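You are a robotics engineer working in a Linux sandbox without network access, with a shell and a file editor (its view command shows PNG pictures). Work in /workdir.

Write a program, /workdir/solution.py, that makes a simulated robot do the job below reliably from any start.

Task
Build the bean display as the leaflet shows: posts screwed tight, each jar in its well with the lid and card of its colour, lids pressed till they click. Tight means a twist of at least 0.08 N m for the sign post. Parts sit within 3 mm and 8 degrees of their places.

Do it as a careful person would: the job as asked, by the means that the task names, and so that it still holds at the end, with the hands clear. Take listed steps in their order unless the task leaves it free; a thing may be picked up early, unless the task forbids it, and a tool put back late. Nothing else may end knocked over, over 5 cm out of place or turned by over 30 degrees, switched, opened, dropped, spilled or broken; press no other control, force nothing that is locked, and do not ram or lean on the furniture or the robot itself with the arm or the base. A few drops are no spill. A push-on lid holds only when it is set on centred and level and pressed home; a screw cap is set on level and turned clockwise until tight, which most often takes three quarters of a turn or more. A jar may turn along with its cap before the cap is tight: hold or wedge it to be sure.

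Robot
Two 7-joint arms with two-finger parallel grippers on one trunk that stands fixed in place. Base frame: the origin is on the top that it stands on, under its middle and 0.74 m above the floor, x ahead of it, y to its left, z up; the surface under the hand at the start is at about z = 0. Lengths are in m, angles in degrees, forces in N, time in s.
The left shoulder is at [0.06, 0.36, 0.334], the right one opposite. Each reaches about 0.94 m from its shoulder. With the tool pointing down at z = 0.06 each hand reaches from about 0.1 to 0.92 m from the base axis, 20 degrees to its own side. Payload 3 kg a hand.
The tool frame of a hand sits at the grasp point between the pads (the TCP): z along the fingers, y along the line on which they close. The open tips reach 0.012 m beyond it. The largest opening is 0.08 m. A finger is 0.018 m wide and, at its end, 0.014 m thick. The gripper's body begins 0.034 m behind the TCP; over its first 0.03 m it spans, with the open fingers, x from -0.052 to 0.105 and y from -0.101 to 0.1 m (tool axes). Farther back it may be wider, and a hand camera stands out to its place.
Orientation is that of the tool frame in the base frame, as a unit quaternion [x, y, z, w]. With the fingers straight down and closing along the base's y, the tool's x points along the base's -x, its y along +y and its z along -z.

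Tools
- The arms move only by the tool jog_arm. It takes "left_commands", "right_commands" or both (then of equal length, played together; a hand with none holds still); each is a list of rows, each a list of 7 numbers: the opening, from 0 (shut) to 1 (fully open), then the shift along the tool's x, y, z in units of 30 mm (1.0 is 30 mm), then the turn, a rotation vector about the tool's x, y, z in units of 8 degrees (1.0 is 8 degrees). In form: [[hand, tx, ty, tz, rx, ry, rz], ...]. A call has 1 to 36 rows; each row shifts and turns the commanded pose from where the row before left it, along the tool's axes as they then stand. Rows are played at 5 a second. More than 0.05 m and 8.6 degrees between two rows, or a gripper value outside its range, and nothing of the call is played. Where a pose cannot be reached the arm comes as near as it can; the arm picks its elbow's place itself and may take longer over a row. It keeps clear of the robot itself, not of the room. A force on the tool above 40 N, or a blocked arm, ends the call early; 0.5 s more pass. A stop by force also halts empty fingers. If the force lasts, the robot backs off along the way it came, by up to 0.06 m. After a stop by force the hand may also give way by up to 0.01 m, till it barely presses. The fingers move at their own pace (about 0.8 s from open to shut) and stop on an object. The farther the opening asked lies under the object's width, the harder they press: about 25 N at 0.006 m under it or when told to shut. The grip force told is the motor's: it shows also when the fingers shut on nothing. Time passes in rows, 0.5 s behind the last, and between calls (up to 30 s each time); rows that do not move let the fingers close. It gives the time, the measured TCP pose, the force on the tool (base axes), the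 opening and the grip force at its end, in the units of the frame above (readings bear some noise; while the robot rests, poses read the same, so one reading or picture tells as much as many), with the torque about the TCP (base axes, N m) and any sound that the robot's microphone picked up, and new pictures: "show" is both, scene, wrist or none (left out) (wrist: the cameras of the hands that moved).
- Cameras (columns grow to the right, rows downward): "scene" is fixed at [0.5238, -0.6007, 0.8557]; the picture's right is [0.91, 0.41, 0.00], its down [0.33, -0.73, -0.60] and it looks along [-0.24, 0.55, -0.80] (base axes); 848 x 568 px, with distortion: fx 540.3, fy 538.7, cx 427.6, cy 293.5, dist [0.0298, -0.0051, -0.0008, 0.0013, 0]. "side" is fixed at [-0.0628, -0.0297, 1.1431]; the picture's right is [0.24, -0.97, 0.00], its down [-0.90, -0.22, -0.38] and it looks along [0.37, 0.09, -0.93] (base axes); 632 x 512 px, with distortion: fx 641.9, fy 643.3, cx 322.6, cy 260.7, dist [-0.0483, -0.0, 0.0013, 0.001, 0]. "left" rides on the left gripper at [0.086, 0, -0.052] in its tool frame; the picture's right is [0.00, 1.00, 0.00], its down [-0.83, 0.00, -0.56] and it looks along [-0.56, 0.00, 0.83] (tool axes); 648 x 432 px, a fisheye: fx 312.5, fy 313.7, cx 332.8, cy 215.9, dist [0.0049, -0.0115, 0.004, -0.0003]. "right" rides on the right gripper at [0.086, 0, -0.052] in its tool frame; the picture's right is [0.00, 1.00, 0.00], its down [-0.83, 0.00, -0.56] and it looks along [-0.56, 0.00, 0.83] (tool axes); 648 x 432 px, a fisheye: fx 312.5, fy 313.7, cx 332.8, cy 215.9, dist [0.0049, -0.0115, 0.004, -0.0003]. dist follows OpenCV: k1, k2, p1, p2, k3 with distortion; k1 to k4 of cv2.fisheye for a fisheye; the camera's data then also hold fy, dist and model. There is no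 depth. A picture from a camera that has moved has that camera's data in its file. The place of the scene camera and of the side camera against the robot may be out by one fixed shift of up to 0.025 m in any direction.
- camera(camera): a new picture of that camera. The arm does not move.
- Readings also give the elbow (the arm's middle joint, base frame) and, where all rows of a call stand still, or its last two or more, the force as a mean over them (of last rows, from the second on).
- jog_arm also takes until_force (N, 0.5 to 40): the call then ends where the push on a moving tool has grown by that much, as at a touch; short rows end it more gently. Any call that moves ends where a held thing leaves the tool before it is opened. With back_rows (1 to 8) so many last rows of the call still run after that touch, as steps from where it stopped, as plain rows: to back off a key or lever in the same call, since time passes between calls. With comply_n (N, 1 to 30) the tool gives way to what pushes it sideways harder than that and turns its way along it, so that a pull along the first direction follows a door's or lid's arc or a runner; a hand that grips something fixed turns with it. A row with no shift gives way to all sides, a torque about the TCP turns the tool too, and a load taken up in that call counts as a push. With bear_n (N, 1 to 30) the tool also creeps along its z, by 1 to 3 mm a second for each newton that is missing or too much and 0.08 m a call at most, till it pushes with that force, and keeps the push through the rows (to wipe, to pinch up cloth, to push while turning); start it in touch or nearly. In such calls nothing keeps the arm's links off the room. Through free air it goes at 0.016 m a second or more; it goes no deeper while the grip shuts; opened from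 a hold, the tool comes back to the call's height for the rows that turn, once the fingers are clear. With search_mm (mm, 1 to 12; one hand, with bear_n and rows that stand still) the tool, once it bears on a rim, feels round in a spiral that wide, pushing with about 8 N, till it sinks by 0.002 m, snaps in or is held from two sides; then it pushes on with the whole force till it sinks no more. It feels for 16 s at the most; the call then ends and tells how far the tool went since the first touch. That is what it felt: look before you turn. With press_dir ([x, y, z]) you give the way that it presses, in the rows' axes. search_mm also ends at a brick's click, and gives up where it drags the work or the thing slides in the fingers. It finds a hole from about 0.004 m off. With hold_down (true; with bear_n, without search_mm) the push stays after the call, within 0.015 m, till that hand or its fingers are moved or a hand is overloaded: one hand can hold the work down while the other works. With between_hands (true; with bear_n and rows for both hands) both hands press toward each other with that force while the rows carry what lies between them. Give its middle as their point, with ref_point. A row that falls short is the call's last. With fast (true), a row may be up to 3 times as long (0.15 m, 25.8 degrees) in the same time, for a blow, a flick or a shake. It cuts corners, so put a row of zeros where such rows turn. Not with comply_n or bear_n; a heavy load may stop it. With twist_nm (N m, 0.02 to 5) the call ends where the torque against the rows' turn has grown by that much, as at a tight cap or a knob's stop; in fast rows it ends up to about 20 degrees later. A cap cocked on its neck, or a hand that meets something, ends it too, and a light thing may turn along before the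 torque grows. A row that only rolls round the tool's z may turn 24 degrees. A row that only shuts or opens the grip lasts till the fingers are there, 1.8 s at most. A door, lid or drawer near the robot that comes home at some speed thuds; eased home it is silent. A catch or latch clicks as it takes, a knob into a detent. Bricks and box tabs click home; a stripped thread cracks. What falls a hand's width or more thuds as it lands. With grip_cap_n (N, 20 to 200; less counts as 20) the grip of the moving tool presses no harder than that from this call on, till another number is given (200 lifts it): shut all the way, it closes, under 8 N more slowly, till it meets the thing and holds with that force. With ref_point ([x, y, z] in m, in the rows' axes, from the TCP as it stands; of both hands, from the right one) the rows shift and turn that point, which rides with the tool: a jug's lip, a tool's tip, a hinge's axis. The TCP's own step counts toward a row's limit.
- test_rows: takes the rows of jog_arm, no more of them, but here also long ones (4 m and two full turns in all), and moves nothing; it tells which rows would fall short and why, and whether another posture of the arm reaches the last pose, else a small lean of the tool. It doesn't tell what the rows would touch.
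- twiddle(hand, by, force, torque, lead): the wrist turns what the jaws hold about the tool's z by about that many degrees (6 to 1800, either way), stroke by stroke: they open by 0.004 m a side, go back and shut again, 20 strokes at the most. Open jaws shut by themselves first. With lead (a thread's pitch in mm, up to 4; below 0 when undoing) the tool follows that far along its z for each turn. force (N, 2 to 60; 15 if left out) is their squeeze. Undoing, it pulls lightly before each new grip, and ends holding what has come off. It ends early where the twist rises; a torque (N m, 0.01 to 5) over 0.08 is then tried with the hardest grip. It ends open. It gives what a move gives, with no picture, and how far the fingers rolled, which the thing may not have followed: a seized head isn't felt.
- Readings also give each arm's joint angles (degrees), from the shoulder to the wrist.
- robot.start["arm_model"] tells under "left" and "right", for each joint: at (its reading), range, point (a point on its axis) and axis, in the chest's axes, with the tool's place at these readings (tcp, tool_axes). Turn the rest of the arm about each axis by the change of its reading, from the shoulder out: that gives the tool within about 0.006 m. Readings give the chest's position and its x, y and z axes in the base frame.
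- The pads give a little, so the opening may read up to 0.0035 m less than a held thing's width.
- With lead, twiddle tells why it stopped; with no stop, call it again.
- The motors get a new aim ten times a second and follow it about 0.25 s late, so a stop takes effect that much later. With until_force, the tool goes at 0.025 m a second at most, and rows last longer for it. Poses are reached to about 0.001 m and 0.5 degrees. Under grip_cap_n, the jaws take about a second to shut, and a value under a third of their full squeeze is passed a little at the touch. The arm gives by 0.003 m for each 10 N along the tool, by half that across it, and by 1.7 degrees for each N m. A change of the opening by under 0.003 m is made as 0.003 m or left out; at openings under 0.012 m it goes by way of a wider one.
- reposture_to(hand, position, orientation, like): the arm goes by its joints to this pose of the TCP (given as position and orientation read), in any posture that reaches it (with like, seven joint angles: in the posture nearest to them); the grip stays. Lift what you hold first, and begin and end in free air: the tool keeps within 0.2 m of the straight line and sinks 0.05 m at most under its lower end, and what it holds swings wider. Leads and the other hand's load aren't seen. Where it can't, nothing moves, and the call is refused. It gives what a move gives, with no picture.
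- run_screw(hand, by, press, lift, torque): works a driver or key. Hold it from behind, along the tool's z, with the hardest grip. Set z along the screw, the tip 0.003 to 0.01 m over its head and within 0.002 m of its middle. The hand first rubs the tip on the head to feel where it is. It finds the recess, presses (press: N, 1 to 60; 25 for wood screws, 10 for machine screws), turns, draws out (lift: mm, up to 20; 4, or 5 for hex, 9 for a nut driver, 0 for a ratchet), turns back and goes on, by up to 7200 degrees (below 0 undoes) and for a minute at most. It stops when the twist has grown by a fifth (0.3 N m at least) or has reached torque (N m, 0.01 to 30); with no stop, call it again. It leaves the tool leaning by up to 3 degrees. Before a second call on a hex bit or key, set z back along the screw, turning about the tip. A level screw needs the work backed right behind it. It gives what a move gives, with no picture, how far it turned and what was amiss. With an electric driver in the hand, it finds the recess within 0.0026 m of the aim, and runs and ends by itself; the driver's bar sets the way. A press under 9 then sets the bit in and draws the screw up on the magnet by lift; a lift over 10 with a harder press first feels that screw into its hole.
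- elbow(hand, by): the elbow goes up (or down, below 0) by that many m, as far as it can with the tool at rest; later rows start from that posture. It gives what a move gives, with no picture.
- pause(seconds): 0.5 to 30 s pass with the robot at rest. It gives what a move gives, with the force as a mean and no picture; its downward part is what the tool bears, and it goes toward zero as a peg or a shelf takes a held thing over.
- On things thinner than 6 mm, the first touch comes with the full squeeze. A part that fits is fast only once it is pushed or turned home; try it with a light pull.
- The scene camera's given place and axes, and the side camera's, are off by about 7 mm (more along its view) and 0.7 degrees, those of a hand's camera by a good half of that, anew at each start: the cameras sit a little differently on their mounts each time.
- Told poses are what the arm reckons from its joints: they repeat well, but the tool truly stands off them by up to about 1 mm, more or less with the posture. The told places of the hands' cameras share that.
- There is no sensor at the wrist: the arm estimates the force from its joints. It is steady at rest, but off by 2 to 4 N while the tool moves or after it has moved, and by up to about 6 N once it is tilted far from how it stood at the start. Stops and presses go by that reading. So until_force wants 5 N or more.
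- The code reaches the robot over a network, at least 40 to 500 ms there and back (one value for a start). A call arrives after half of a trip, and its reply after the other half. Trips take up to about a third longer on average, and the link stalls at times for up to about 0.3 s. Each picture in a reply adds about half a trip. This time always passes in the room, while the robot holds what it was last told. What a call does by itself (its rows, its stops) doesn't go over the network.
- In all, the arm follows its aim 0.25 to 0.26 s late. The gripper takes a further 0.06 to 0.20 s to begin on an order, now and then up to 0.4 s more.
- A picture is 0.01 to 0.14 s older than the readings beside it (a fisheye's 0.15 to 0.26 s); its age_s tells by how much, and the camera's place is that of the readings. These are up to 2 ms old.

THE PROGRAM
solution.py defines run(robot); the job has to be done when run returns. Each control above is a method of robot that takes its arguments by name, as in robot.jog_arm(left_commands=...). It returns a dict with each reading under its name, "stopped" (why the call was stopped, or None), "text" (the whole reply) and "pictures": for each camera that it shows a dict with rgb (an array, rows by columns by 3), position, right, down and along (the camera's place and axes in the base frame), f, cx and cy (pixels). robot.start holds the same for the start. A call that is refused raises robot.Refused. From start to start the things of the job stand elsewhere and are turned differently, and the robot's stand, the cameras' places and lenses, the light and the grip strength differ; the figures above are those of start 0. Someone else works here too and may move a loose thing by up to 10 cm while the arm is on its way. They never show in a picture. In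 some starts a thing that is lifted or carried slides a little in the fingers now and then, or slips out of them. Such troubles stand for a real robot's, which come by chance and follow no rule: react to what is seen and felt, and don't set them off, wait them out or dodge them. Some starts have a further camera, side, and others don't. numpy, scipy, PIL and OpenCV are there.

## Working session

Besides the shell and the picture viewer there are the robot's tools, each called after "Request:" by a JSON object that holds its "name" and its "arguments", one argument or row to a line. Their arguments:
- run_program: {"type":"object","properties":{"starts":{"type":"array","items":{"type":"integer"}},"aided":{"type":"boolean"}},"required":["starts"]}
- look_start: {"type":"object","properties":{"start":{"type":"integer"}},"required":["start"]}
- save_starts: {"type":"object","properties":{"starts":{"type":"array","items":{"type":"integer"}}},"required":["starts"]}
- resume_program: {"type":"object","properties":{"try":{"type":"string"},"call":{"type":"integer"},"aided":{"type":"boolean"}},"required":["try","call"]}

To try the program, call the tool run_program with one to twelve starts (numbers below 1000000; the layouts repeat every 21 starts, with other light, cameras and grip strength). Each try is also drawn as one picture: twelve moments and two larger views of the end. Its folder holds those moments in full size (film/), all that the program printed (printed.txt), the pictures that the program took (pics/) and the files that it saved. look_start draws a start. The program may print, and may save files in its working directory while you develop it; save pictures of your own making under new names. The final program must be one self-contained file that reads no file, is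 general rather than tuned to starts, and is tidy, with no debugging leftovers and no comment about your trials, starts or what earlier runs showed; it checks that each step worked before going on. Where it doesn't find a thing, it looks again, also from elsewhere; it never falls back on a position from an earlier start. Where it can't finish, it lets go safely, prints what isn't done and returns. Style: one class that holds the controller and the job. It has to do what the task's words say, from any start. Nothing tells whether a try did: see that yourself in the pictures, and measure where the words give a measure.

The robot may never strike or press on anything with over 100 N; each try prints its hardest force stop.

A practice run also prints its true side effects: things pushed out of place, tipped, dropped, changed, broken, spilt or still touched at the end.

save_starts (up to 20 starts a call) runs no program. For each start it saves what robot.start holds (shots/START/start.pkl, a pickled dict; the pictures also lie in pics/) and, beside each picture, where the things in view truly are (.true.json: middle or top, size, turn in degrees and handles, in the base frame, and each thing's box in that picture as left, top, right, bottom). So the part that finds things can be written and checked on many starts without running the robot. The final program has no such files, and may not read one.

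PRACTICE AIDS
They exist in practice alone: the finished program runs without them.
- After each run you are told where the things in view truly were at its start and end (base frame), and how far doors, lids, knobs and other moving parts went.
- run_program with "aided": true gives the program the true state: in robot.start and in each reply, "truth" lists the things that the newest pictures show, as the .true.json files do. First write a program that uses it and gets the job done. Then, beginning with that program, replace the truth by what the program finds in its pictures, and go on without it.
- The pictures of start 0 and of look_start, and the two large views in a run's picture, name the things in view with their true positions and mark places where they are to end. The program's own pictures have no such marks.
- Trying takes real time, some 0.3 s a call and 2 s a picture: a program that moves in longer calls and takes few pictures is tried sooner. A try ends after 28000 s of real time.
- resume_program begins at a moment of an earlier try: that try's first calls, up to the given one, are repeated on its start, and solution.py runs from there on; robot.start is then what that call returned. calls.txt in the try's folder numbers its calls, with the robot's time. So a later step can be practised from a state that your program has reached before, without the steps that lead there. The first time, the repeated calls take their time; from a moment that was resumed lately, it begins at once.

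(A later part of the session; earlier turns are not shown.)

View /workdir/dev/out/a.png

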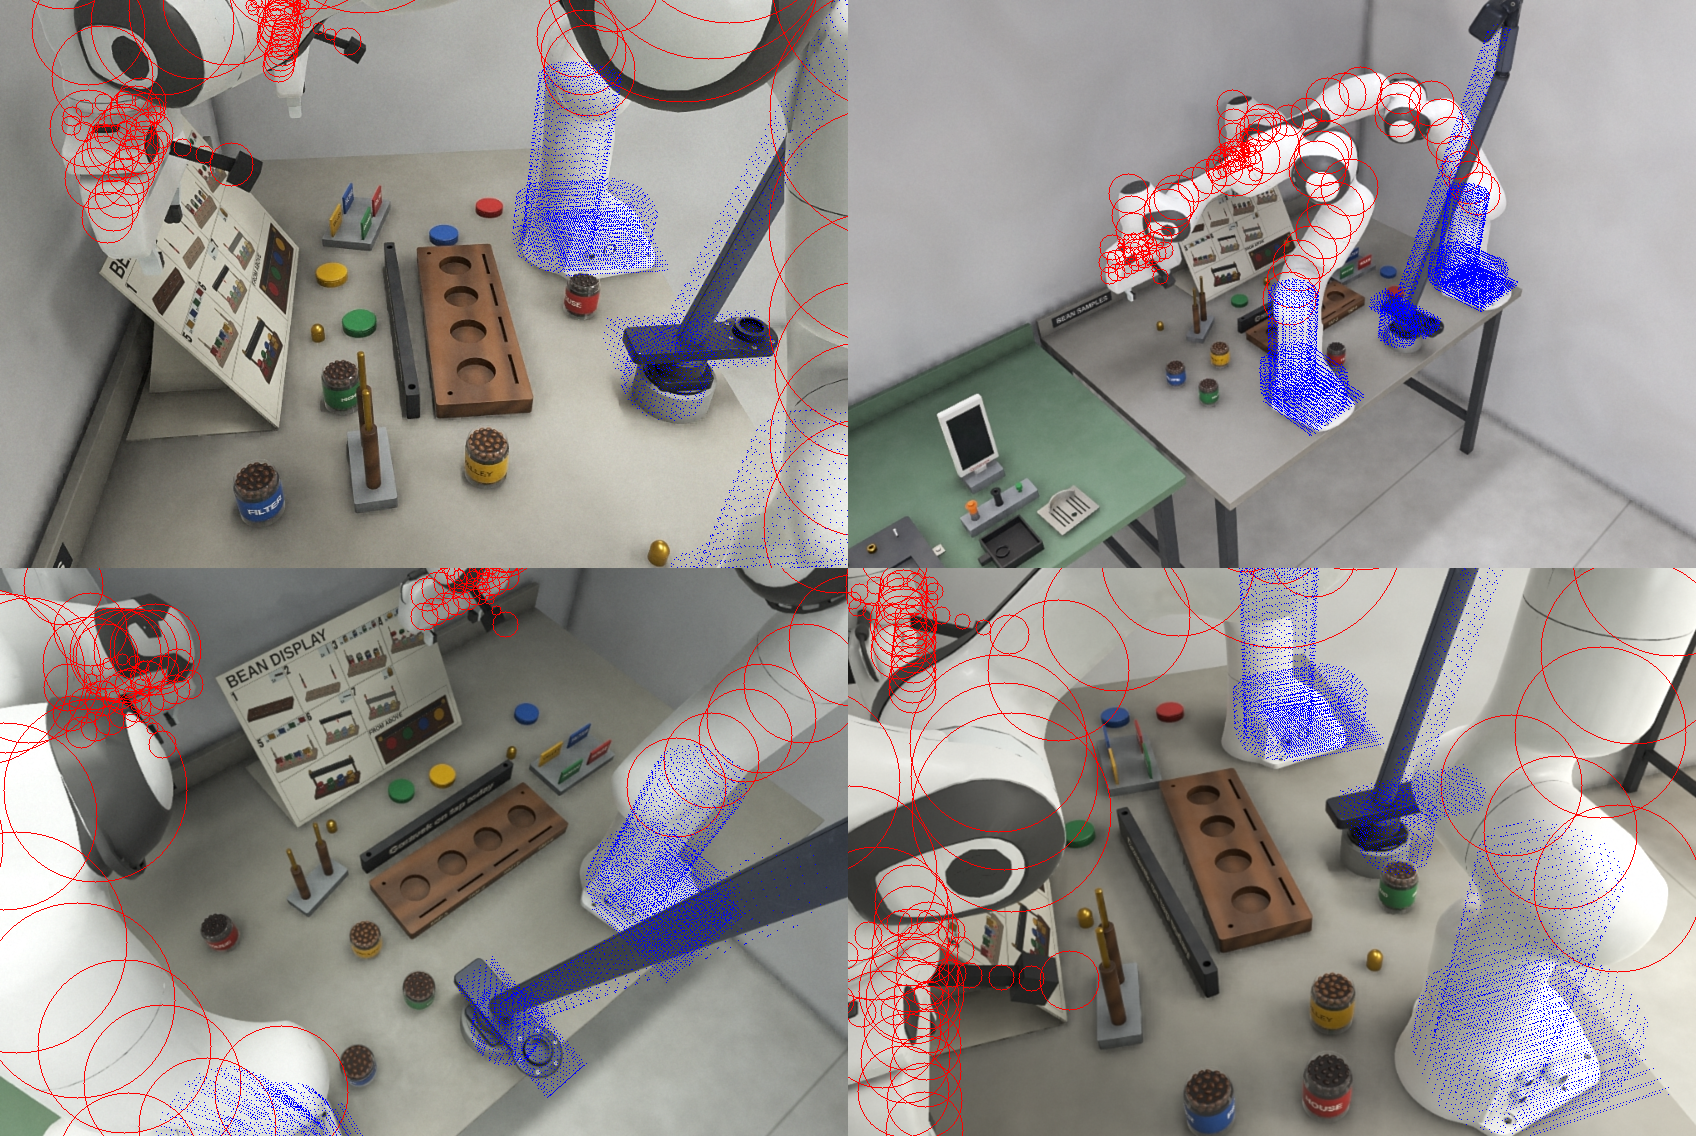

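```bash
cd /workdir && ls dev runs && cat dev/build.sh && cat dev/p1_geom.py
```

```text
dev:
base_x.py
build.sh
calib1.py
calib2.py
cam.py
main.py
mont.py
montage.py
out
p1_geom.py
p3_motion.py
truth.py

runs:
003_start0
004_start0
004_start13
004_start18
005_start0
006_start0
#!/bin/bash
# build.sh [experiment.py]
cd /workdir; cat dev/p[0-9]_*.py > dev/main.py; cat dev/main.py $1 > solution.py; python3 -m py_compile solution.py
"""Builds the bean display: posts, jars, lids, cards, header sign and finials, in the leaflet's order.

Things are found with the hand cameras, which are calibrated on the display's base. Every grasp and
every way is planned against a model of the arms and of all that stands on the table. Lengths are in
metres and angles in degrees. A thing's frame has its origin in the middle of its underside, z up.
"""
import heapq
from types import SimpleNamespace as Record

import cv2
import numpy as np
from scipy.ndimage import gaussian_filter1d
from scipy.optimize import least_squares
from scipy.spatial.transform import Rotation

HANDS = ("left", "right")
SIDE = {"left": 1, "right": -1}
COLOURS = ("red", "green", "blue", "yellow")
EX, EY, UP = np.eye(3)
FULL_OPENING = 0.08
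CAMERA_AT = np.array([0.086, 0.0, -0.052])
CAMERA_ALONG = np.array([-0.562, 0.0, 0.827])

# The base, in its own frame: x toward its back, y to the left.
BASE_TOP = 0.028
BASE_HALF = (0.064, 0.185)
HOLE_X, HOLE_Y, HOLE_RADIUS = 0.044, 0.165, 0.0033
WELL_X, WELL_RADIUS, WELL_DEPTH = 0.004, 0.0265, 0.012
SLOT_X, SLOT_HALF, SLOT_DEPTH = -0.047, (0.0025, 0.029), 0.012
STATIONS = (0.126, 0.042, -0.042, -0.126)

# The loose parts.
STUD, WOOD, PIN = 0.010, 0.100, 0.053
WOOD_RADIUS, PIN_RADIUS = 0.009, 0.004
JAR_RADIUS, JAR_HEIGHT, LABEL = 0.0254, 0.062, (0.014, 0.047)
LID_RADIUS, LID_HEIGHT = 0.026, 0.015
FINIAL_RADIUS, FINIAL_HEIGHT = 0.010, 0.026
CARD_HALF, SIGN_HALF = (0.002, 0.028, 0.023), (0.009, 0.18, 0.0225)
SIGN_HOLE_RADIUS = 0.005
HOLDER_TOP, RACK_FLOOR = 0.018, 0.005


# ---------------------------------------------------------------------------------------- geometry

def unit(v):
    return v / (np.linalg.norm(v, axis=-1, keepdims=True) + 1e-12)


def spin(axis, degrees):
    """The rotation matrices about an axis by one or many angles."""
    angles = np.radians(np.asarray(degrees, float))[..., None, None]
    cross = np.cross(np.eye(3), axis)
    return np.eye(3) + np.sin(angles) * cross + (1 - np.cos(angles)) * (cross @ cross)


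def turn_vector(matrices):
    return Rotation.from_matrix(matrices).as_rotvec(degrees=True)


def turn_matrix(vectors):
    return Rotation.from_rotvec(vectors, degrees=True).as_matrix()


def levelled(R, axis=UP):
    """R after the least turn that brings its given axis upright."""
    now = R @ axis
    cross = np.cross(now, UP)
    angle = np.degrees(np.arctan2(np.linalg.norm(cross, axis=-1), now[..., 2]))
    return turn_matrix(unit(cross) * angle[..., None]) @ R


def lean(R):
    return np.degrees(np.arccos(np.clip(R[..., 2, 2], -1, 1)))


def heading(R):
    return np.degrees(np.arctan2(R[..., 1, 0], R[..., 0, 0]))


def pointing_down(yaw=0.0, pitch=0.0):
    """The tool's axes; a positive pitch lifts the hand camera's side."""
    return spin(UP, yaw) @ np.diag([-1.0, 1.0, -1.0]) @ spin(EY, pitch)


def solid(centre, half, rounding=0.0, R=np.eye(3)):
    """A box whose upright edges are rounded; with full rounding, a cylinder."""
    return Record(centre=np.array(centre, float), half=np.array(half, float), rounding=rounding, R=R)


def cylinder(radius, low, high, x=0.0, y=0.0):
    return solid([x, y, (low + high) / 2], [radius, radius, (high - low) / 2], radius)


def placed(solids, p, R):
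    return [solid(p + R @ s.centre, s.half, s.rounding, R @ s.R) for s in solids]


def distance_to(body, points):
    """The signed distance of points from a solid."""
    q = np.abs((points - body.centre) @ body.R) - body.half
    x, y, z = q[..., 0] + body.rounding, q[..., 1] + body.rounding, q[..., 2]
    flat = np.hypot(np.maximum(x, 0), np.maximum(y, 0)) + np.minimum(np.maximum(x, y), 0) - body.rounding
    return np.hypot(np.maximum(flat, 0), np.maximum(z, 0)) + np.minimum(np.maximum(flat, z), 0)


def gap_to(solids, centres, radii, enough=0.06):
    """For each of many sets of balls, its least distance from the solids, up to what is enough."""
    middle = centres.mean(1)
    extent = (np.linalg.norm(centres - middle[:, None], axis=-1) + radii).max(1)
    least = np.full(len(centres), enough)
    for body in solids:
        near = distance_to(body, middle) - extent < least
        if near.any():
            least[near] = np.minimum(least[near], (distance_to(body, centres[near]) - radii).min(1))
    return least


def gap_between(centres, radii, others, other_radii):
    """For each of many sets of balls, its least distance from other balls."""
    square = ((centres ** 2).sum(-1)[..., None] + (others ** 2).sum(-1)[..., None, :]
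              - 2 * centres @ np.swapaxes(others, -1, -2))
    return (np.sqrt(np.maximum(square, 0)) - radii[:, None] - other_radii).min((1, 2))


def balls_in(low, high, radius):
    """Balls (x, y, z, radius) that fill a box."""
    spans = [np.linspace(a + radius, b - radius, int(np.ceil((b - a) / radius / 2 - 0.1)))
             if b - a > 2.2 * radius else [(a + b) / 2] for a, b in zip(low, high)]
    return np.array(np.meshgrid(*spans, [radius])).reshape(4, -1).T


def balls_along(start, end, radius, count):
    return np.c_[np.linspace(start, end, count), np.full(count, radius)]


def hand_balls(hand, opening):
    """The gripper, its camera and the last link, in the tool frame."""
    pad = opening / 2
    finger = np.vstack([balls_in([-0.009, pad, -0.006], [0.009, pad + 0.0145, 0.012], 0.0025),
                        balls_in([-0.010, pad + 0.004, -0.015], [0.010, pad + 0.020, -0.007], 0.004),
                        balls_in([-0.010, pad + 0.002, -0.034], [0.010, pad + 0.026, -0.017], 0.004)])
    ring = spin(UP, np.arange(0, 360, 30)) @ [0.036, 0.0, -0.114]
    return np.vstack([finger, finger * [1, -1, 1, 1], np.c_[ring, np.full(len(ring), 0.009)],
                      balls_in([-0.021, -0.103, -0.046], [0.021, 0.103, -0.034], 0.006),
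                      balls_along([0, -0.082, -0.058], [0, 0.082, -0.058], 0.023, 9),
                      balls_along([0, -0.078, -0.094], [0, 0.078, -0.094], 0.026, 8),
                      balls_in([-0.053, -0.018, -0.080], [-0.029, 0.018, -0.042], 0.006),
                      balls_along([0.035, 0, -0.090], [0.07, 0, -0.073], 0.009, 3),
                      [[0.093, 0, -0.062, 0.021], [0, 0, -0.088, 0.034], [0, 0, -0.150, 0.045],
                       [0, SIDE[hand] * 0.062, -0.130, 0.032]]])


# What each kind of thing takes up, in its own frame.
BULK = {
    "base": [solid([0, 0, BASE_TOP / 2], [*BASE_HALF, BASE_TOP / 2], 0.004)],
    "post": [cylinder(WOOD_RADIUS, -STUD, WOOD), cylinder(PIN_RADIUS, WOOD, WOOD + PIN)],
    "jar": [cylinder(JAR_RADIUS, 0, JAR_HEIGHT)],
    "lid": [cylinder(LID_RADIUS, 0, LID_HEIGHT)],
    "card": [solid([0, 0, CARD_HALF[2]], CARD_HALF)],
    "sign": [solid([0, 0, SIGN_HALF[2]], SIGN_HALF)],
    "finial": [cylinder(FINIAL_RADIUS, 0, FINIAL_HEIGHT)],
    "holder": [solid([0, 0, HOLDER_TOP / 2], [0.023, 0.052, HOLDER_TOP / 2])],
    "rack": [solid([0, 0, 0.008], [0.045, 0.082, 0.008])],
    "leaflet": [solid([0.086, 0, 0.127], [0.005, 0.215, 0.156], R=spin(EY, 33)),
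                solid([0.13, 0, 0.03], [0.07, 0.215, 0.03])],
}
# The table, the room's bounds, the robot's mast and the feet of its arms.
FIXTURES = [solid([0.3, 0, -0.5], [1.5, 1.5, 0.5]), solid([1.22, 0, 0.5], [0.5, 1.5, 1]),
            solid([-0.95, 0, 0.5], [0.5, 1.5, 1]), solid([0.3, 1.4, 0.5], [1.5, 0.5, 1]),
            solid([0.3, -1.4, 0.5], [1.5, 0.5, 1]), cylinder(0.052, 0, 0.08),
            solid([-0.015, 0, 0.09], [0.098, 0.032, 0.018]),
            solid([-0.09, 0, 0.55], [0.021, 0.021, 0.47], 0.021, spin(EY, -11.3))]
FEET = [part for y in (0.36, -0.36) for part in (
    cylinder(0.060, 0, 0.3, 0.06, y), solid([0.02, y, 0.04], [0.114, 0.085, 0.04], 0.07),
    solid([-0.018, y, 0.008], [0.085, 0.102, 0.008], 0.01))]
# Until the table has been surveyed, anything may stand here.
UNSEEN = [solid([0.35, 0, 0.09], [0.4, 0.9, 0.09]), solid([0.67, 0, 0.135], [0.1, 0.9, 0.135])]


# -------------------------------------------------------------------------------------- kinematics

def arm_from(start, hand):
    """An arm's joints and the balls that stand for its links, in the base frame."""
    model = start["arm_model"][hand]
    chest, origin = np.array(start["chest axes"]).T, np.array(start["chest position"])
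    point, axis = np.array(model["point"]) @ chest.T + origin, unit(np.array(model["axis"]) @ chest.T)
    R = Rotation.from_matrix(chest @ np.array(model["tool_axes"]).T).as_matrix()
    tcp = chest @ model["tcp"] + origin
    shoulder, upper, elbow, wrist = point[1], point[2], point[3], point[5]
    forearm = axis[4] * np.sign(axis[4] @ (elbow - wrist))
    inner = -SIDE[hand] * axis[5]
    links = [(1, balls_along(shoulder - 0.07 * axis[1], shoulder + 0.07 * axis[1], 0.064, 3)),
             (1, balls_along(0.7 * shoulder + 0.3 * upper, 0.1 * shoulder + 0.9 * upper, 0.064, 4)),
             (3, balls_along(elbow - 0.055 * axis[3], elbow + 0.055 * axis[3], 0.060, 3)),
             (4, balls_along(wrist + 0.31 * forearm, wrist + 0.21 * forearm, 0.062, 3)),
             (4, balls_along(wrist + 0.16 * forearm + 0.06 * inner,
                             wrist + 0.06 * forearm + 0.08 * inner, 0.044, 3)),
             (4, balls_along(wrist + 0.075 * inner, wrist, 0.056, 3)),
             (5, balls_along(tcp - 0.19 * R[:, 2], tcp - 0.25 * R[:, 2], 0.048, 2))]
    return Record(at=np.array(model["at"]), limits=np.array(model["range"]).T, point=point, axis=axis,
                  tcp=tcp, R=R, balls=np.vstack([balls for _, balls in links]),
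                  link=np.concatenate([[link] * len(balls) for link, balls in links]))


def link_motions(arm, q):
    """How each link is turned and shifted in the postures q, from where the model has it."""
    R, t = np.tile(np.eye(3), (len(q), 1, 1)), np.zeros((len(q), 3))
    turns, shifts = [], []
    for j in range(7):
        pivot = R @ arm.point[j] + t
        R = R @ spin(arm.axis[j], q[:, j] - arm.at[j])
        t = pivot - R @ arm.point[j]
        turns.append(R)
        shifts.append(t)
    return np.stack(turns, 1), np.stack(shifts, 1)


def tool_pose(arm, q):
    turns, shifts = link_motions(arm, q)
    return turns[:, 6] @ arm.tcp + shifts[:, 6], turns[:, 6] @ arm.R


def link_balls(arm, q):
    turns, shifts = link_motions(arm, q)
    return np.einsum("nmij,mj->nmi", turns[:, arm.link], arm.balls[:, :3]) + shifts[:, arm.link]


def solve_arm(arm, q, p, R, rounds=30, ease=True):
    """Postures near q that bring the tool to the poses, and which of them truly do."""
    q = np.array(q, float)
    low, high = arm.limits[0] + 3, arm.limits[1] - 3
    for count in range(rounds + 1):
        turns, shifts = link_motions(arm, q)
        tip = turns[:, 6] @ arm.tcp + shifts[:, 6]
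        twist = np.radians(turn_vector(R @ np.swapaxes(turns[:, 6] @ arm.R, 1, 2)))
        error = np.c_[p - tip, 0.3 * twist]
        if count == rounds:
            return q, np.linalg.norm(error, axis=1) < 0.001
        axes = np.einsum("njab,jb->nja", turns, arm.axis)
        pivots = np.einsum("njab,jb->nja", turns, arm.point) + shifts
        jacobian = np.concatenate([np.cross(axes, tip[:, None] - pivots), 0.3 * axes], 2)
        room = np.minimum(q - low, high - q)
        willing = np.clip(room / 8, 0.03, 1)[..., None]
        drift = np.zeros_like(q)
        if ease and count < rounds - 4:
            drift = np.radians(np.clip(12 - room, 0, 12) * np.sign(low + high - 2 * q)) / 3
        normal = np.swapaxes(jacobian, 1, 2) @ (jacobian * willing) + 1e-4 * np.eye(6)
        rest = error - np.einsum("nj,njk->nk", drift, jacobian)
        step = np.degrees(drift + ((jacobian * willing) @ np.linalg.solve(normal, rest[..., None]))[..., 0])
        q = np.clip(q + step / np.maximum(1, np.abs(step).max(1, keepdims=True) / 20), low, high)


def seed_postures(arm, hand, p, R):
    """For each pose, first guesses with the elbow upright and swung to either side."""
    offset = p - 0.2 * R[:, :, 2] - arm.point[0]
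    bearing = -SIDE[hand] * np.degrees(np.arctan2(offset[:, 1], offset[:, 0]))
    roll = bearing + SIDE[hand] * heading(R @ np.diag([-1.0, 1.0, -1.0]))
    seeds = []
    for swing, wrist in ((0, 0), (45, 50), (-45, -50), (20, 110), (-20, -110)):
        q = np.tile([swing, 15, -swing, 140, wrist, 25 if abs(wrist) < 90 else 0, -wrist], (len(p), 1)) * 1.0
        q[:, 0] += bearing
        q[:, 6] = (q[:, 6] + roll + 225) % 360 - 225
        seeds.append(np.clip(q, arm.limits[0] + 10, arm.limits[1] - 10))
    return np.stack(seeds, 1)


def strain(arm, q):
    """How awkward postures are: near a joint's end, or with the elbow or the wrist swung out."""
    room = np.minimum(q - arm.limits[0], arm.limits[1] - q)
    room[..., 3] = np.minimum(room[..., 3] * 2, q[..., 3] - 30)
    return ((np.clip(1 - room / 22, 0, None) ** 2).sum(-1) * 3
            + (q[..., 2] / 110) ** 2 + (q[..., 4] / 110) ** 2)
```

```bash
cd /workdir && cat dev/p3_motion.py && cat dev/cam.py dev/truth.py dev/base_x.py dev/mont.py
```

```text
class Trouble(Exception):
    """A step did not work."""


class BeanDisplay:
    """The controller and the job."""

    def __init__(self, robot):
        self.robot = robot
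        self.readings = dict(robot.start)
        self.arms = {hand: arm_from(robot.start, hand) for hand in HANDS}
        self.opening = {hand: FULL_OPENING for hand in HANDS}
        self.aim = {hand: self.pose(hand) for hand in HANDS}
        self.mount = {hand: np.zeros(6) for hand in HANDS}
        self.held = {hand: None for hand in HANDS}
        self.things = []
        self.surveyed = False
        self.random = np.random.default_rng(0)

    # ------------------------------------------------------------------------------------ readings

    def call(self, control, **arguments):
        reply = getattr(self.robot, control)(**arguments)
        self.readings.update(reply)
        return reply

    def pose(self, hand):
        return (np.array(self.readings[hand + "_position"]),
                Rotation.from_quat(self.readings[hand + "_orientation"]).as_matrix())

    def joints(self, hand):
        return np.array(self.readings[hand + "_joint angles"])

    def width(self, hand):
        return self.readings[hand + "_width"]

    def push(self, hand):
        return np.array(self.readings[hand + "_contact_force"])

    # --------------------------------------------------------------------------------- short moves

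    def jog(self, hand, rows, **options):
        """Plays rows of (shift in m, turn in degrees) and keeps track of the commanded pose."""
        p, R = self.aim[hand]
        commands = []
        for shift, turn in rows:
            commands.append([float(v) for v in (self.opening[hand] / FULL_OPENING,
                                                *np.divide(shift, 0.03), *np.divide(turn, 8))])
            p, R = p + R @ shift, R @ turn_matrix(turn)
        reply = self.call("jog_arm", **{hand + "_commands": commands}, **options)
        real_p, real_R = self.pose(hand)
        astray = np.linalg.norm(real_p - p) > 0.004 or np.linalg.norm(turn_vector(real_R @ R.T)) > 2
        self.aim[hand] = (real_p, real_R) if reply["stopped"] or astray else (p, R)
        return reply

    def stand(self, hand, rows=1, **options):
        return self.jog(hand, [(np.zeros(3), np.zeros(3))] * rows, **options)

    def move(self, hand, p, R=None, step=0.02, **options):
        """Moves the tool in a straight line, by at most step a row."""
        p0, R0 = self.aim[hand]
        turn = np.zeros(3) if R is None else turn_vector(R0.T @ R)
        count = int(np.clip(np.ceil(max(np.linalg.norm(p - p0) / step, np.linalg.norm(turn) / 6)), 1, 34))
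        rows = [((R0 @ turn_matrix(turn * i / count)).T @ (p - p0) / count, turn / count) for i in range(count)]
        return self.jog(hand, rows, **options)

    def set_opening(self, hand, opening, **options):
        self.opening[hand] = float(np.clip(opening, 0, FULL_OPENING))
        return self.stand(hand, **options)

    # ---------------------------------------------------------------------------------- clearances

    def solids(self, without=()):
        """All that stands about, less the given things and those in a hand."""
        gone = [*without, *self.held.values()]
        found = [part for thing in self.things if not any(thing is other for other in gone)
                 for part in placed(BULK[thing.kind], thing.p, thing.R)]
        return FIXTURES + found + ([] if self.surveyed else UNSEEN)

    def load_balls(self, hand, opening=None):
        """The hand and what it holds, in the tool frame."""
        thing = self.held[hand]
        if thing is None:
            return hand_balls(hand, self.opening[hand] if opening is None else opening)
        balls = np.vstack([balls_in(s.centre - s.half, s.centre + s.half, max(s.half.min(), 0.005))
                           for s in BULK[thing.kind]])
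        balls[:, :3] = balls[:, :3] @ thing.grip_R.T + thing.grip_p
        return np.vstack([hand_balls(hand, self.width(hand)), balls])

    def hand_gap(self, balls, p, R, solids):
        return gap_to(solids + FEET, balls[:, :3] @ np.swapaxes(R, 1, 2) + p[:, None], balls[:, 3])

    def arm_gap(self, hand, q, solids, other=True):
        """How clear the links are of the room, and they and the hand of the robot, less a margin."""
        arm = self.arms[hand]
        p, R = tool_pose(arm, q)
        coarse = hand_balls(hand, FULL_OPENING)
        coarse = np.vstack([coarse[coarse[:, 3] > 0.02], [[0, y, -0.005, 0.02] for y in (-0.045, 0, 0.045)]])
        centres = np.concatenate([link_balls(arm, q), coarse[:, :3] @ np.swapaxes(R, 1, 2) + p[:, None]], 1)
        radii = np.r_[arm.balls[:, 3], coarse[:, 3]]
        link = np.r_[arm.link, np.full(len(coarse), 6)]
        upper, lower = link <= 1, link >= 5
        gaps = [gap_to(solids, centres[:, link < 6], radii[link < 6]),
                gap_to(FEET, centres[:, link >= 4], radii[link >= 4]),
                gap_between(centres[:, lower], radii[lower], centres[:, upper], radii[upper])]
        if other is not False:
            mate = self.mate(hand)
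            posture = (self.joints(mate) if other is True else other)[None]
            mate_p, mate_R = tool_pose(self.arms[mate], posture)
            load = self.load_balls(mate)
            load = load[(load[:, 3] > 0.0085) | (np.arange(len(load)) % 12 == 0)]
            others = np.vstack([link_balls(self.arms[mate], posture)[0], load[:, :3] @ mate_R[0].T + mate_p])
            gaps.append(gap_between(centres, radii, others, np.r_[self.arms[mate].balls[:, 3], load[:, 3]]) - 0.02)
        return np.min(gaps, 0) - 0.008

    def posture_gap(self, hand, q, other=True):
        solids = self.solids()
        return np.minimum(self.arm_gap(hand, q, solids, other),
                          self.hand_gap(self.load_balls(hand), *tool_pose(self.arms[hand], q), solids))

    @staticmethod
    def mate(hand):
        return HANDS[1 - HANDS.index(hand)]

    def postures_for(self, hand, p, R, solids, other=False):
        """For each pose the easiest clear posture, and its cost, which is infinite if there is none."""
        arm = self.arms[hand]
        seeds = seed_postures(arm, hand, p, R)
        count = seeds.shape[1]
        q, reached = solve_arm(arm, seeds.reshape(-1, 7), np.repeat(p, count, 0), np.repeat(R, count, 0))
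        cost = np.full(len(q), np.inf)
        if reached.any():
            gap = self.arm_gap(hand, q[reached], solids, other)
            cost[reached] = np.where(gap > 0, strain(arm, q[reached]) + 2 * np.clip(1 - gap / 0.03, 0, 1), np.inf)
        best = cost.reshape(-1, count).argmin(1) + count * np.arange(len(p))
        return q[best], cost[best]

    # ----------------------------------------------------------------------------------- long ways

    def leg(self, hand, a, b):
        """Postures from a to b, close enough to check; what is carried stays upright."""
        arm, thing = self.arms[hand], self.held[hand]
        hops = int(np.ceil(max(1, np.max(np.abs(b - a) / [40, 40, 50, 40, 60, 50, 110]))))
        stops = np.linspace(a, b, hops + 1)
        while True:
            dense = np.concatenate([np.linspace(u, v, 10, endpoint=False) for u, v in zip(stops, stops[1:])])
            if thing is None or lean(tool_pose(arm, dense)[1] @ thing.grip_R).max() < 10 + lean(
                    tool_pose(arm, stops[[0, -1]])[1] @ thing.grip_R).max():
                return stops[1:], dense
            if len(stops) > 9:
                return None
            stops = np.linspace(a, b, 2 * len(stops) - 1)
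            p, R = tool_pose(arm, stops[1:-1])
            stops[1:-1] = solve_arm(arm, stops[1:-1], p, levelled(R, thing.grip_R[:, 2]), 12)[0]

    def way_points(self, hand, start, goal, spread):
        """Postures through which a way may lead: over both ends, between them and at random."""
        arm, thing = self.arms[hand], self.held[hand]
        share = np.r_[0, 0, 0, 1, 1, 1, 0.5, 0.5, 0.5, self.random.random(spread)]
        q = start + share[:, None] * (goal - start)
        p, R = tool_pose(arm, q)
        p[:, 2] += np.r_[[0.06, 0.12, 0.2] * 3, self.random.uniform(0.05, 0.3, spread)]
        p[9:, :2] += self.random.normal([0.05, 0], 0.1, (spread, 2))
        if thing is not None:
            R = levelled(R, thing.grip_R[:, 2])
        q = solve_arm(arm, q, p, R, 15)[0]
        if thing is not None:
            q = q[lean(tool_pose(arm, q)[1] @ thing.grip_R) < 5]
        return q[self.posture_gap(hand, q) > 0.015] if len(q) else q

    def find_way(self, hand, goal):
        """The stops of a short clear way to a posture, or None."""
        start = self.joints(hand)
        for spread in (0, 25, 80):
            nodes = np.vstack([start, goal, self.way_points(hand, start, goal, spread)])
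            gaps = self.posture_gap(hand, nodes)
            queue, done = [(0.0, 0.0, 0, 0, [])], set()
            while queue:
                _, length, node, before, stops = heapq.heappop(queue)
                if node in done:
                    continue
                if node != before:
                    leg = self.leg(hand, nodes[before], nodes[node])
                    if leg is None:
                        continue
                    along = np.linspace(0, 1, len(leg[1]), endpoint=False)
                    needed = np.minimum(0.02, np.minimum(gaps[before] - 0.003 + 0.05 * along,
                                                         gaps[node] - 0.003 + 0.05 * (1 - along)))
                    if (self.posture_gap(hand, leg[1]) < needed).any():
                        continue
                    stops = stops + list(leg[0])
                if node == 1:
                    return stops
                done.add(node)
                for onward in set(range(len(nodes))) - done:
                    so_far = length + np.linalg.norm(nodes[onward] - nodes[node]) + 15
                    heapq.heappush(queue, (so_far + np.linalg.norm(nodes[onward] - goal), so_far, onward, node, stops))
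        return None

    def rest_posture(self, hand):
        """Folded up high and turned out to the arm's own side."""
        return np.array([-50.0, -40.0, 0.0, 135.0, 0.0, 85.0, -20.0])

    def travel(self, hand, goal):
        """Takes the arm to a posture, with the other arm out of the way."""
        if np.abs(goal - self.joints(hand)).max() < 1:
            return
        mate = self.mate(hand)
        in_the_way = self.posture_gap(hand, goal[None])[0] < self.posture_gap(hand, goal[None], False)[0] - 0.01
        stops = None if in_the_way and self.held[mate] is None else self.find_way(hand, goal)
        if stops is None:
            if self.held[mate] is None and np.abs(self.joints(mate) - self.rest_posture(mate)).max() > 5:
                self.follow(mate, self.find_way(mate, self.rest_posture(mate)))
            stops = self.find_way(hand, goal)
        self.follow(hand, stops)

    def follow(self, hand, stops):
        if stops is None:
            raise Trouble(f"no clear way for the {hand} arm")
        for q in stops:
            p, R = tool_pose(self.arms[hand], q[None])
            try:
                reply = self.call("reposture_to", hand=hand, position=p[0].tolist(), like=q.tolist(),
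                                  orientation=Rotation.from_matrix(R[0]).as_quat().tolist())
            except self.robot.Refused as refusal:
                raise Trouble(f"the {hand} arm refused its way: {refusal}")
            self.aim[hand] = self.pose(hand) if reply["stopped"] else (p[0], R[0])
            if reply["stopped"]:
                raise Trouble(f"the {hand} arm was stopped on its way: {reply['stopped']}")
import numpy as np, cv2, pickle
from scipy.spatial.transform import Rotation as Rot
class View:
    def __init__(s,pic):
        s.rgb=pic['rgb']; s.pos=np.array(pic['position'],float)
        R=np.array([pic['right'],pic['down'],pic['along']],float).T
        u,_,vt=np.linalg.svd(R); s.R=u@vt
        s.f=np.array([pic['f'],pic.get('fy',pic['f'])]); s.c=np.array([pic['cx'],pic['cy']]); s.k=np.array(pic.get('dist',[0]*5),float); s.fish=pic.get('model')=='fisheye'
    def project(s,P,pos=None,R=None):
        q=(np.asarray(P,float)-(s.pos if pos is None else pos))@(s.R if R is None else R)
        k=s.k
        if s.fish:
            r=np.hypot(q[...,0],q[...,1])+1e-12; t=np.arctan2(r,q[...,2]); t2=t*t
            d=t*(1+t2*(k[0]+t2*(k[1]+t2*(k[2]+t2*k[3]))))
            return q[...,:2]*(d/r)[...,None]*s.f+s.c
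        x=q[...,0]/q[...,2];y=q[...,1]/q[...,2];r2=x*x+y*y
        g=1+r2*(k[0]+r2*(k[1]+r2*k[4]))
        return np.stack([x*g+2*k[2]*x*y+k[3]*(r2+2*x*x),y*g+k[2]*(r2+2*y*y)+2*k[3]*x*y],-1)*s.f+s.c
    def ray(s,uv):
        m=(np.asarray(uv,float)-s.c)/s.f;k=s.k
        if s.fish:
            d=np.hypot(m[...,0],m[...,1])+1e-12;t=d.copy()
            for _ in range(6):
                t2=t*t;t=d/(1+t2*(k[0]+t2*(k[1]+t2*(k[2]+t2*k[3]))))
            q=np.concatenate([m*(np.sin(t)/d)[...,None],np.cos(t)[...,None]],-1)
        else:
            x,y=m[...,0],m[...,1]
            for _ in range(8):
                r2=x*x+y*y;g=1+r2*(k[0]+r2*(k[1]+r2*k[4]))
                x,y=(m[...,0]-2*k[2]*x*y-k[3]*(r2+2*x*x))/g,(m[...,1]-k[2]*(r2+2*y*y)-2*k[3]*x*y)/g
            q=np.stack([x,y,np.ones_like(x)],-1);q/=np.linalg.norm(q,axis=-1,keepdims=True)
        return q@s.R.T
    def plane(s,uv,z):
        d=s.ray(uv);return s.pos+d*((z-s.pos[2])/d[...,2])[...,None]
    def ortho(s,o,ex,ey,w,h,res):
        a=(np.arange(int(w/res))-int(w/res)/2)*res;b=(np.arange(int(h/res))-int(h/res)/2)*res
        P=np.asarray(o)+a[None,:,None]*np.asarray(ex)+b[:,None,None]*np.asarray(ey)
        uv=s.project(P).astype(np.float32)
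        return cv2.remap(s.rgb,uv[...,0],uv[...,1],cv2.INTER_CUBIC)
def grid(im,res,step=0.01):
    im=im.copy();h,w=im.shape[:2]
    for i in range(-60,60):
        x=int(round(w/2+i*step/res));y=int(round(h/2+i*step/res))
        c=(255,255,0) if i%5==0 else (0,255,255);L=12 if i%5==0 else 5
        cv2.line(im,(x,0),(x,L),c,1);cv2.line(im,(0,y),(L,y),c,1)
    return im
import json,glob,numpy as np
def truth(s):
    out=[]
    for f in glob.glob(f'/workdir/shots/{s}/pics/*.true.json'):
        for t in json.load(open(f))['things']:
            if not any(o['name']==t['name'] and np.allclose(o['centre'],t['centre'],atol=.002) for o in out): out.append(t)
    return out
if __name__=='__main__':
    names={}
    for s in range(40):
        for t in truth(s):
            names.setdefault(t['name'],[]).append((s,t))
    for n,l in names.items():
        c=np.array([t['centre'] for s,t in l]); y=np.array([t['yaw'] for s,t in l]); sz=np.array([t['size'] for s,t in l])
        print(n,len(l),c.min(0),c.max(0),y.min(),y.max(),sz.min(0),sz.max(0))
    for s in (0,21,1,22):
        print(s)
        for t in sorted(truth(s),key=lambda t:t['name']): print('  ',t['name'],t['centre'],t['yaw'])
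import numpy as np, pickle, time
from scipy.spatial.transform import Rotation as Rot
def down(yaw=0,pitch=0):
    R=np.diag([-1.,1,-1])
    return Rot.from_euler('z',yaw,degrees=True).as_matrix()@R@Rot.from_euler('y',pitch,degrees=True).as_matrix()
class X:
    def __init__(s,robot):
        s.r=robot; s.last=robot.start; s.op={h:min(1,robot.start[h+'_width']/0.08) for h in('left','right')}; s.n=0; s.shots=[]
    def pose(s,h):
        return np.array(s.last[h+'_position']),Rot.from_quat(s.last[h+'_orientation']).as_matrix()
    def rows(s,h,p1,R1,op,step=0.045,ang=8):
        p0,R0=s.pose(h); p1=np.array(p1,float)
        rv=Rot.from_matrix(R0.T@R1).as_rotvec()
        n=max(1,int(np.ceil(max(np.linalg.norm(p1-p0)/step,np.degrees(np.linalg.norm(rv))/ang))))
        rows=[];R=R0
        for i in range(n):
            rows.append([op,*(R.T@(p1-p0)/n/0.03),*(np.degrees(rv)/n/8)])
            R=R@Rot.from_rotvec(rv/n).as_matrix()
        return [[float(v) for v in r] for r in rows]
    def go(s,h,p,R=None,op=None,step=0.045,**kw):
        if R is None: R=s.pose(h)[1]
        if op is not None: s.op[h]=op
        rows=s.rows(h,p,R,s.op[h],step)
        for i in range(0,len(rows),36):
            s.last=s.r.jog_arm(**{h+'_commands':rows[i:i+36]},**kw)
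        q,Q=s.pose(h)
        print('go',h,np.round(p,4),'err',np.round((q-p)*1000,1),np.round(np.degrees(Rot.from_matrix(Q@R.T).as_rotvec()),2),'F',s.last[h+'_contact_force'],'J',s.last[h+'_joint angles'],'t',s.last['clock'],s.last['stopped'])
        return s.last
    def grip(s,h,op,**kw):
        s.op[h]=op
        s.last=s.r.jog_arm(**{h+'_commands':[[op,0,0,0,0,0,0]]},**kw)
        print('grip',h,s.last[h+'_width'],s.last[h+'_grasp_force'],s.last[h+'_contact_force'],s.last['stopped'])
    def shot(s,cam,tag=''):
        r=s.r.camera(camera=cam)
        s.shots.append(dict(tag=tag,cam=cam,pic=r['pictures'][cam],read={k:v for k,v in s.last.items() if k!='pictures'},truth=r.get('truth')))
        print('shot',len(s.shots)-1,cam,tag)
        return r
    def save(s): pickle.dump(s.shots,open('shots.pkl','wb'))
    def rep(s,h,p,R,like=None):
        kw=dict(hand=h,position=[float(v) for v in p],orientation=[float(v) for v in Rot.from_matrix(R).as_quat()])
        if like is not None: kw['like']=[float(v) for v in like]
        try: s.last=s.r.reposture_to(**kw)
        except s.r.Refused as e:
            print('refused',e); return None
        q,Q=s.pose(h)
        print('rep',h,np.round(p,4),'err',np.round((q-p)*1000,1),np.round(np.degrees(Rot.from_matrix(Q@R.T).as_rotvec()),2),'J',s.last[h+'_joint angles'],'t',s.last['clock'],s.last['stopped'])
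        return s.last
    def aim(s,h,target,dist,yaw,pitch):
        R=down(yaw,pitch); along=R@np.array([-.5624,0,.8269])
        p=np.array(target)-along*dist-R@np.array([.086,0,-.052])
        return s.go(h,p,R)
import pickle,cv2,numpy as np,sys
def mont(ims,out,cols=3,scale=1.0,labels=None):
    o=[]
    for i,im in enumerate(ims):
        im=cv2.resize(im[...,::-1].copy(),(int(648*scale),int(432*scale)),interpolation=cv2.INTER_CUBIC)
        if labels: cv2.putText(im,str(labels[i]),(5,20),0,0.6,(0,0,255),2)
        o.append(im)
    while len(o)%cols: o.append(np.zeros_like(o[0]))
    cv2.imwrite(out,np.vstack([np.hstack(o[i:i+cols]) for i in range(0,len(o),cols)]))
if __name__=='__main__':
    S=pickle.load(open(sys.argv[1],'rb')); idx=[int(a) for a in sys.argv[4:]]
    mont([S[i]['pic']['rgb'] for i in idx],'/workdir/dev/out/a.png',int(sys.argv[2]),float(sys.argv[3]),idx)
```

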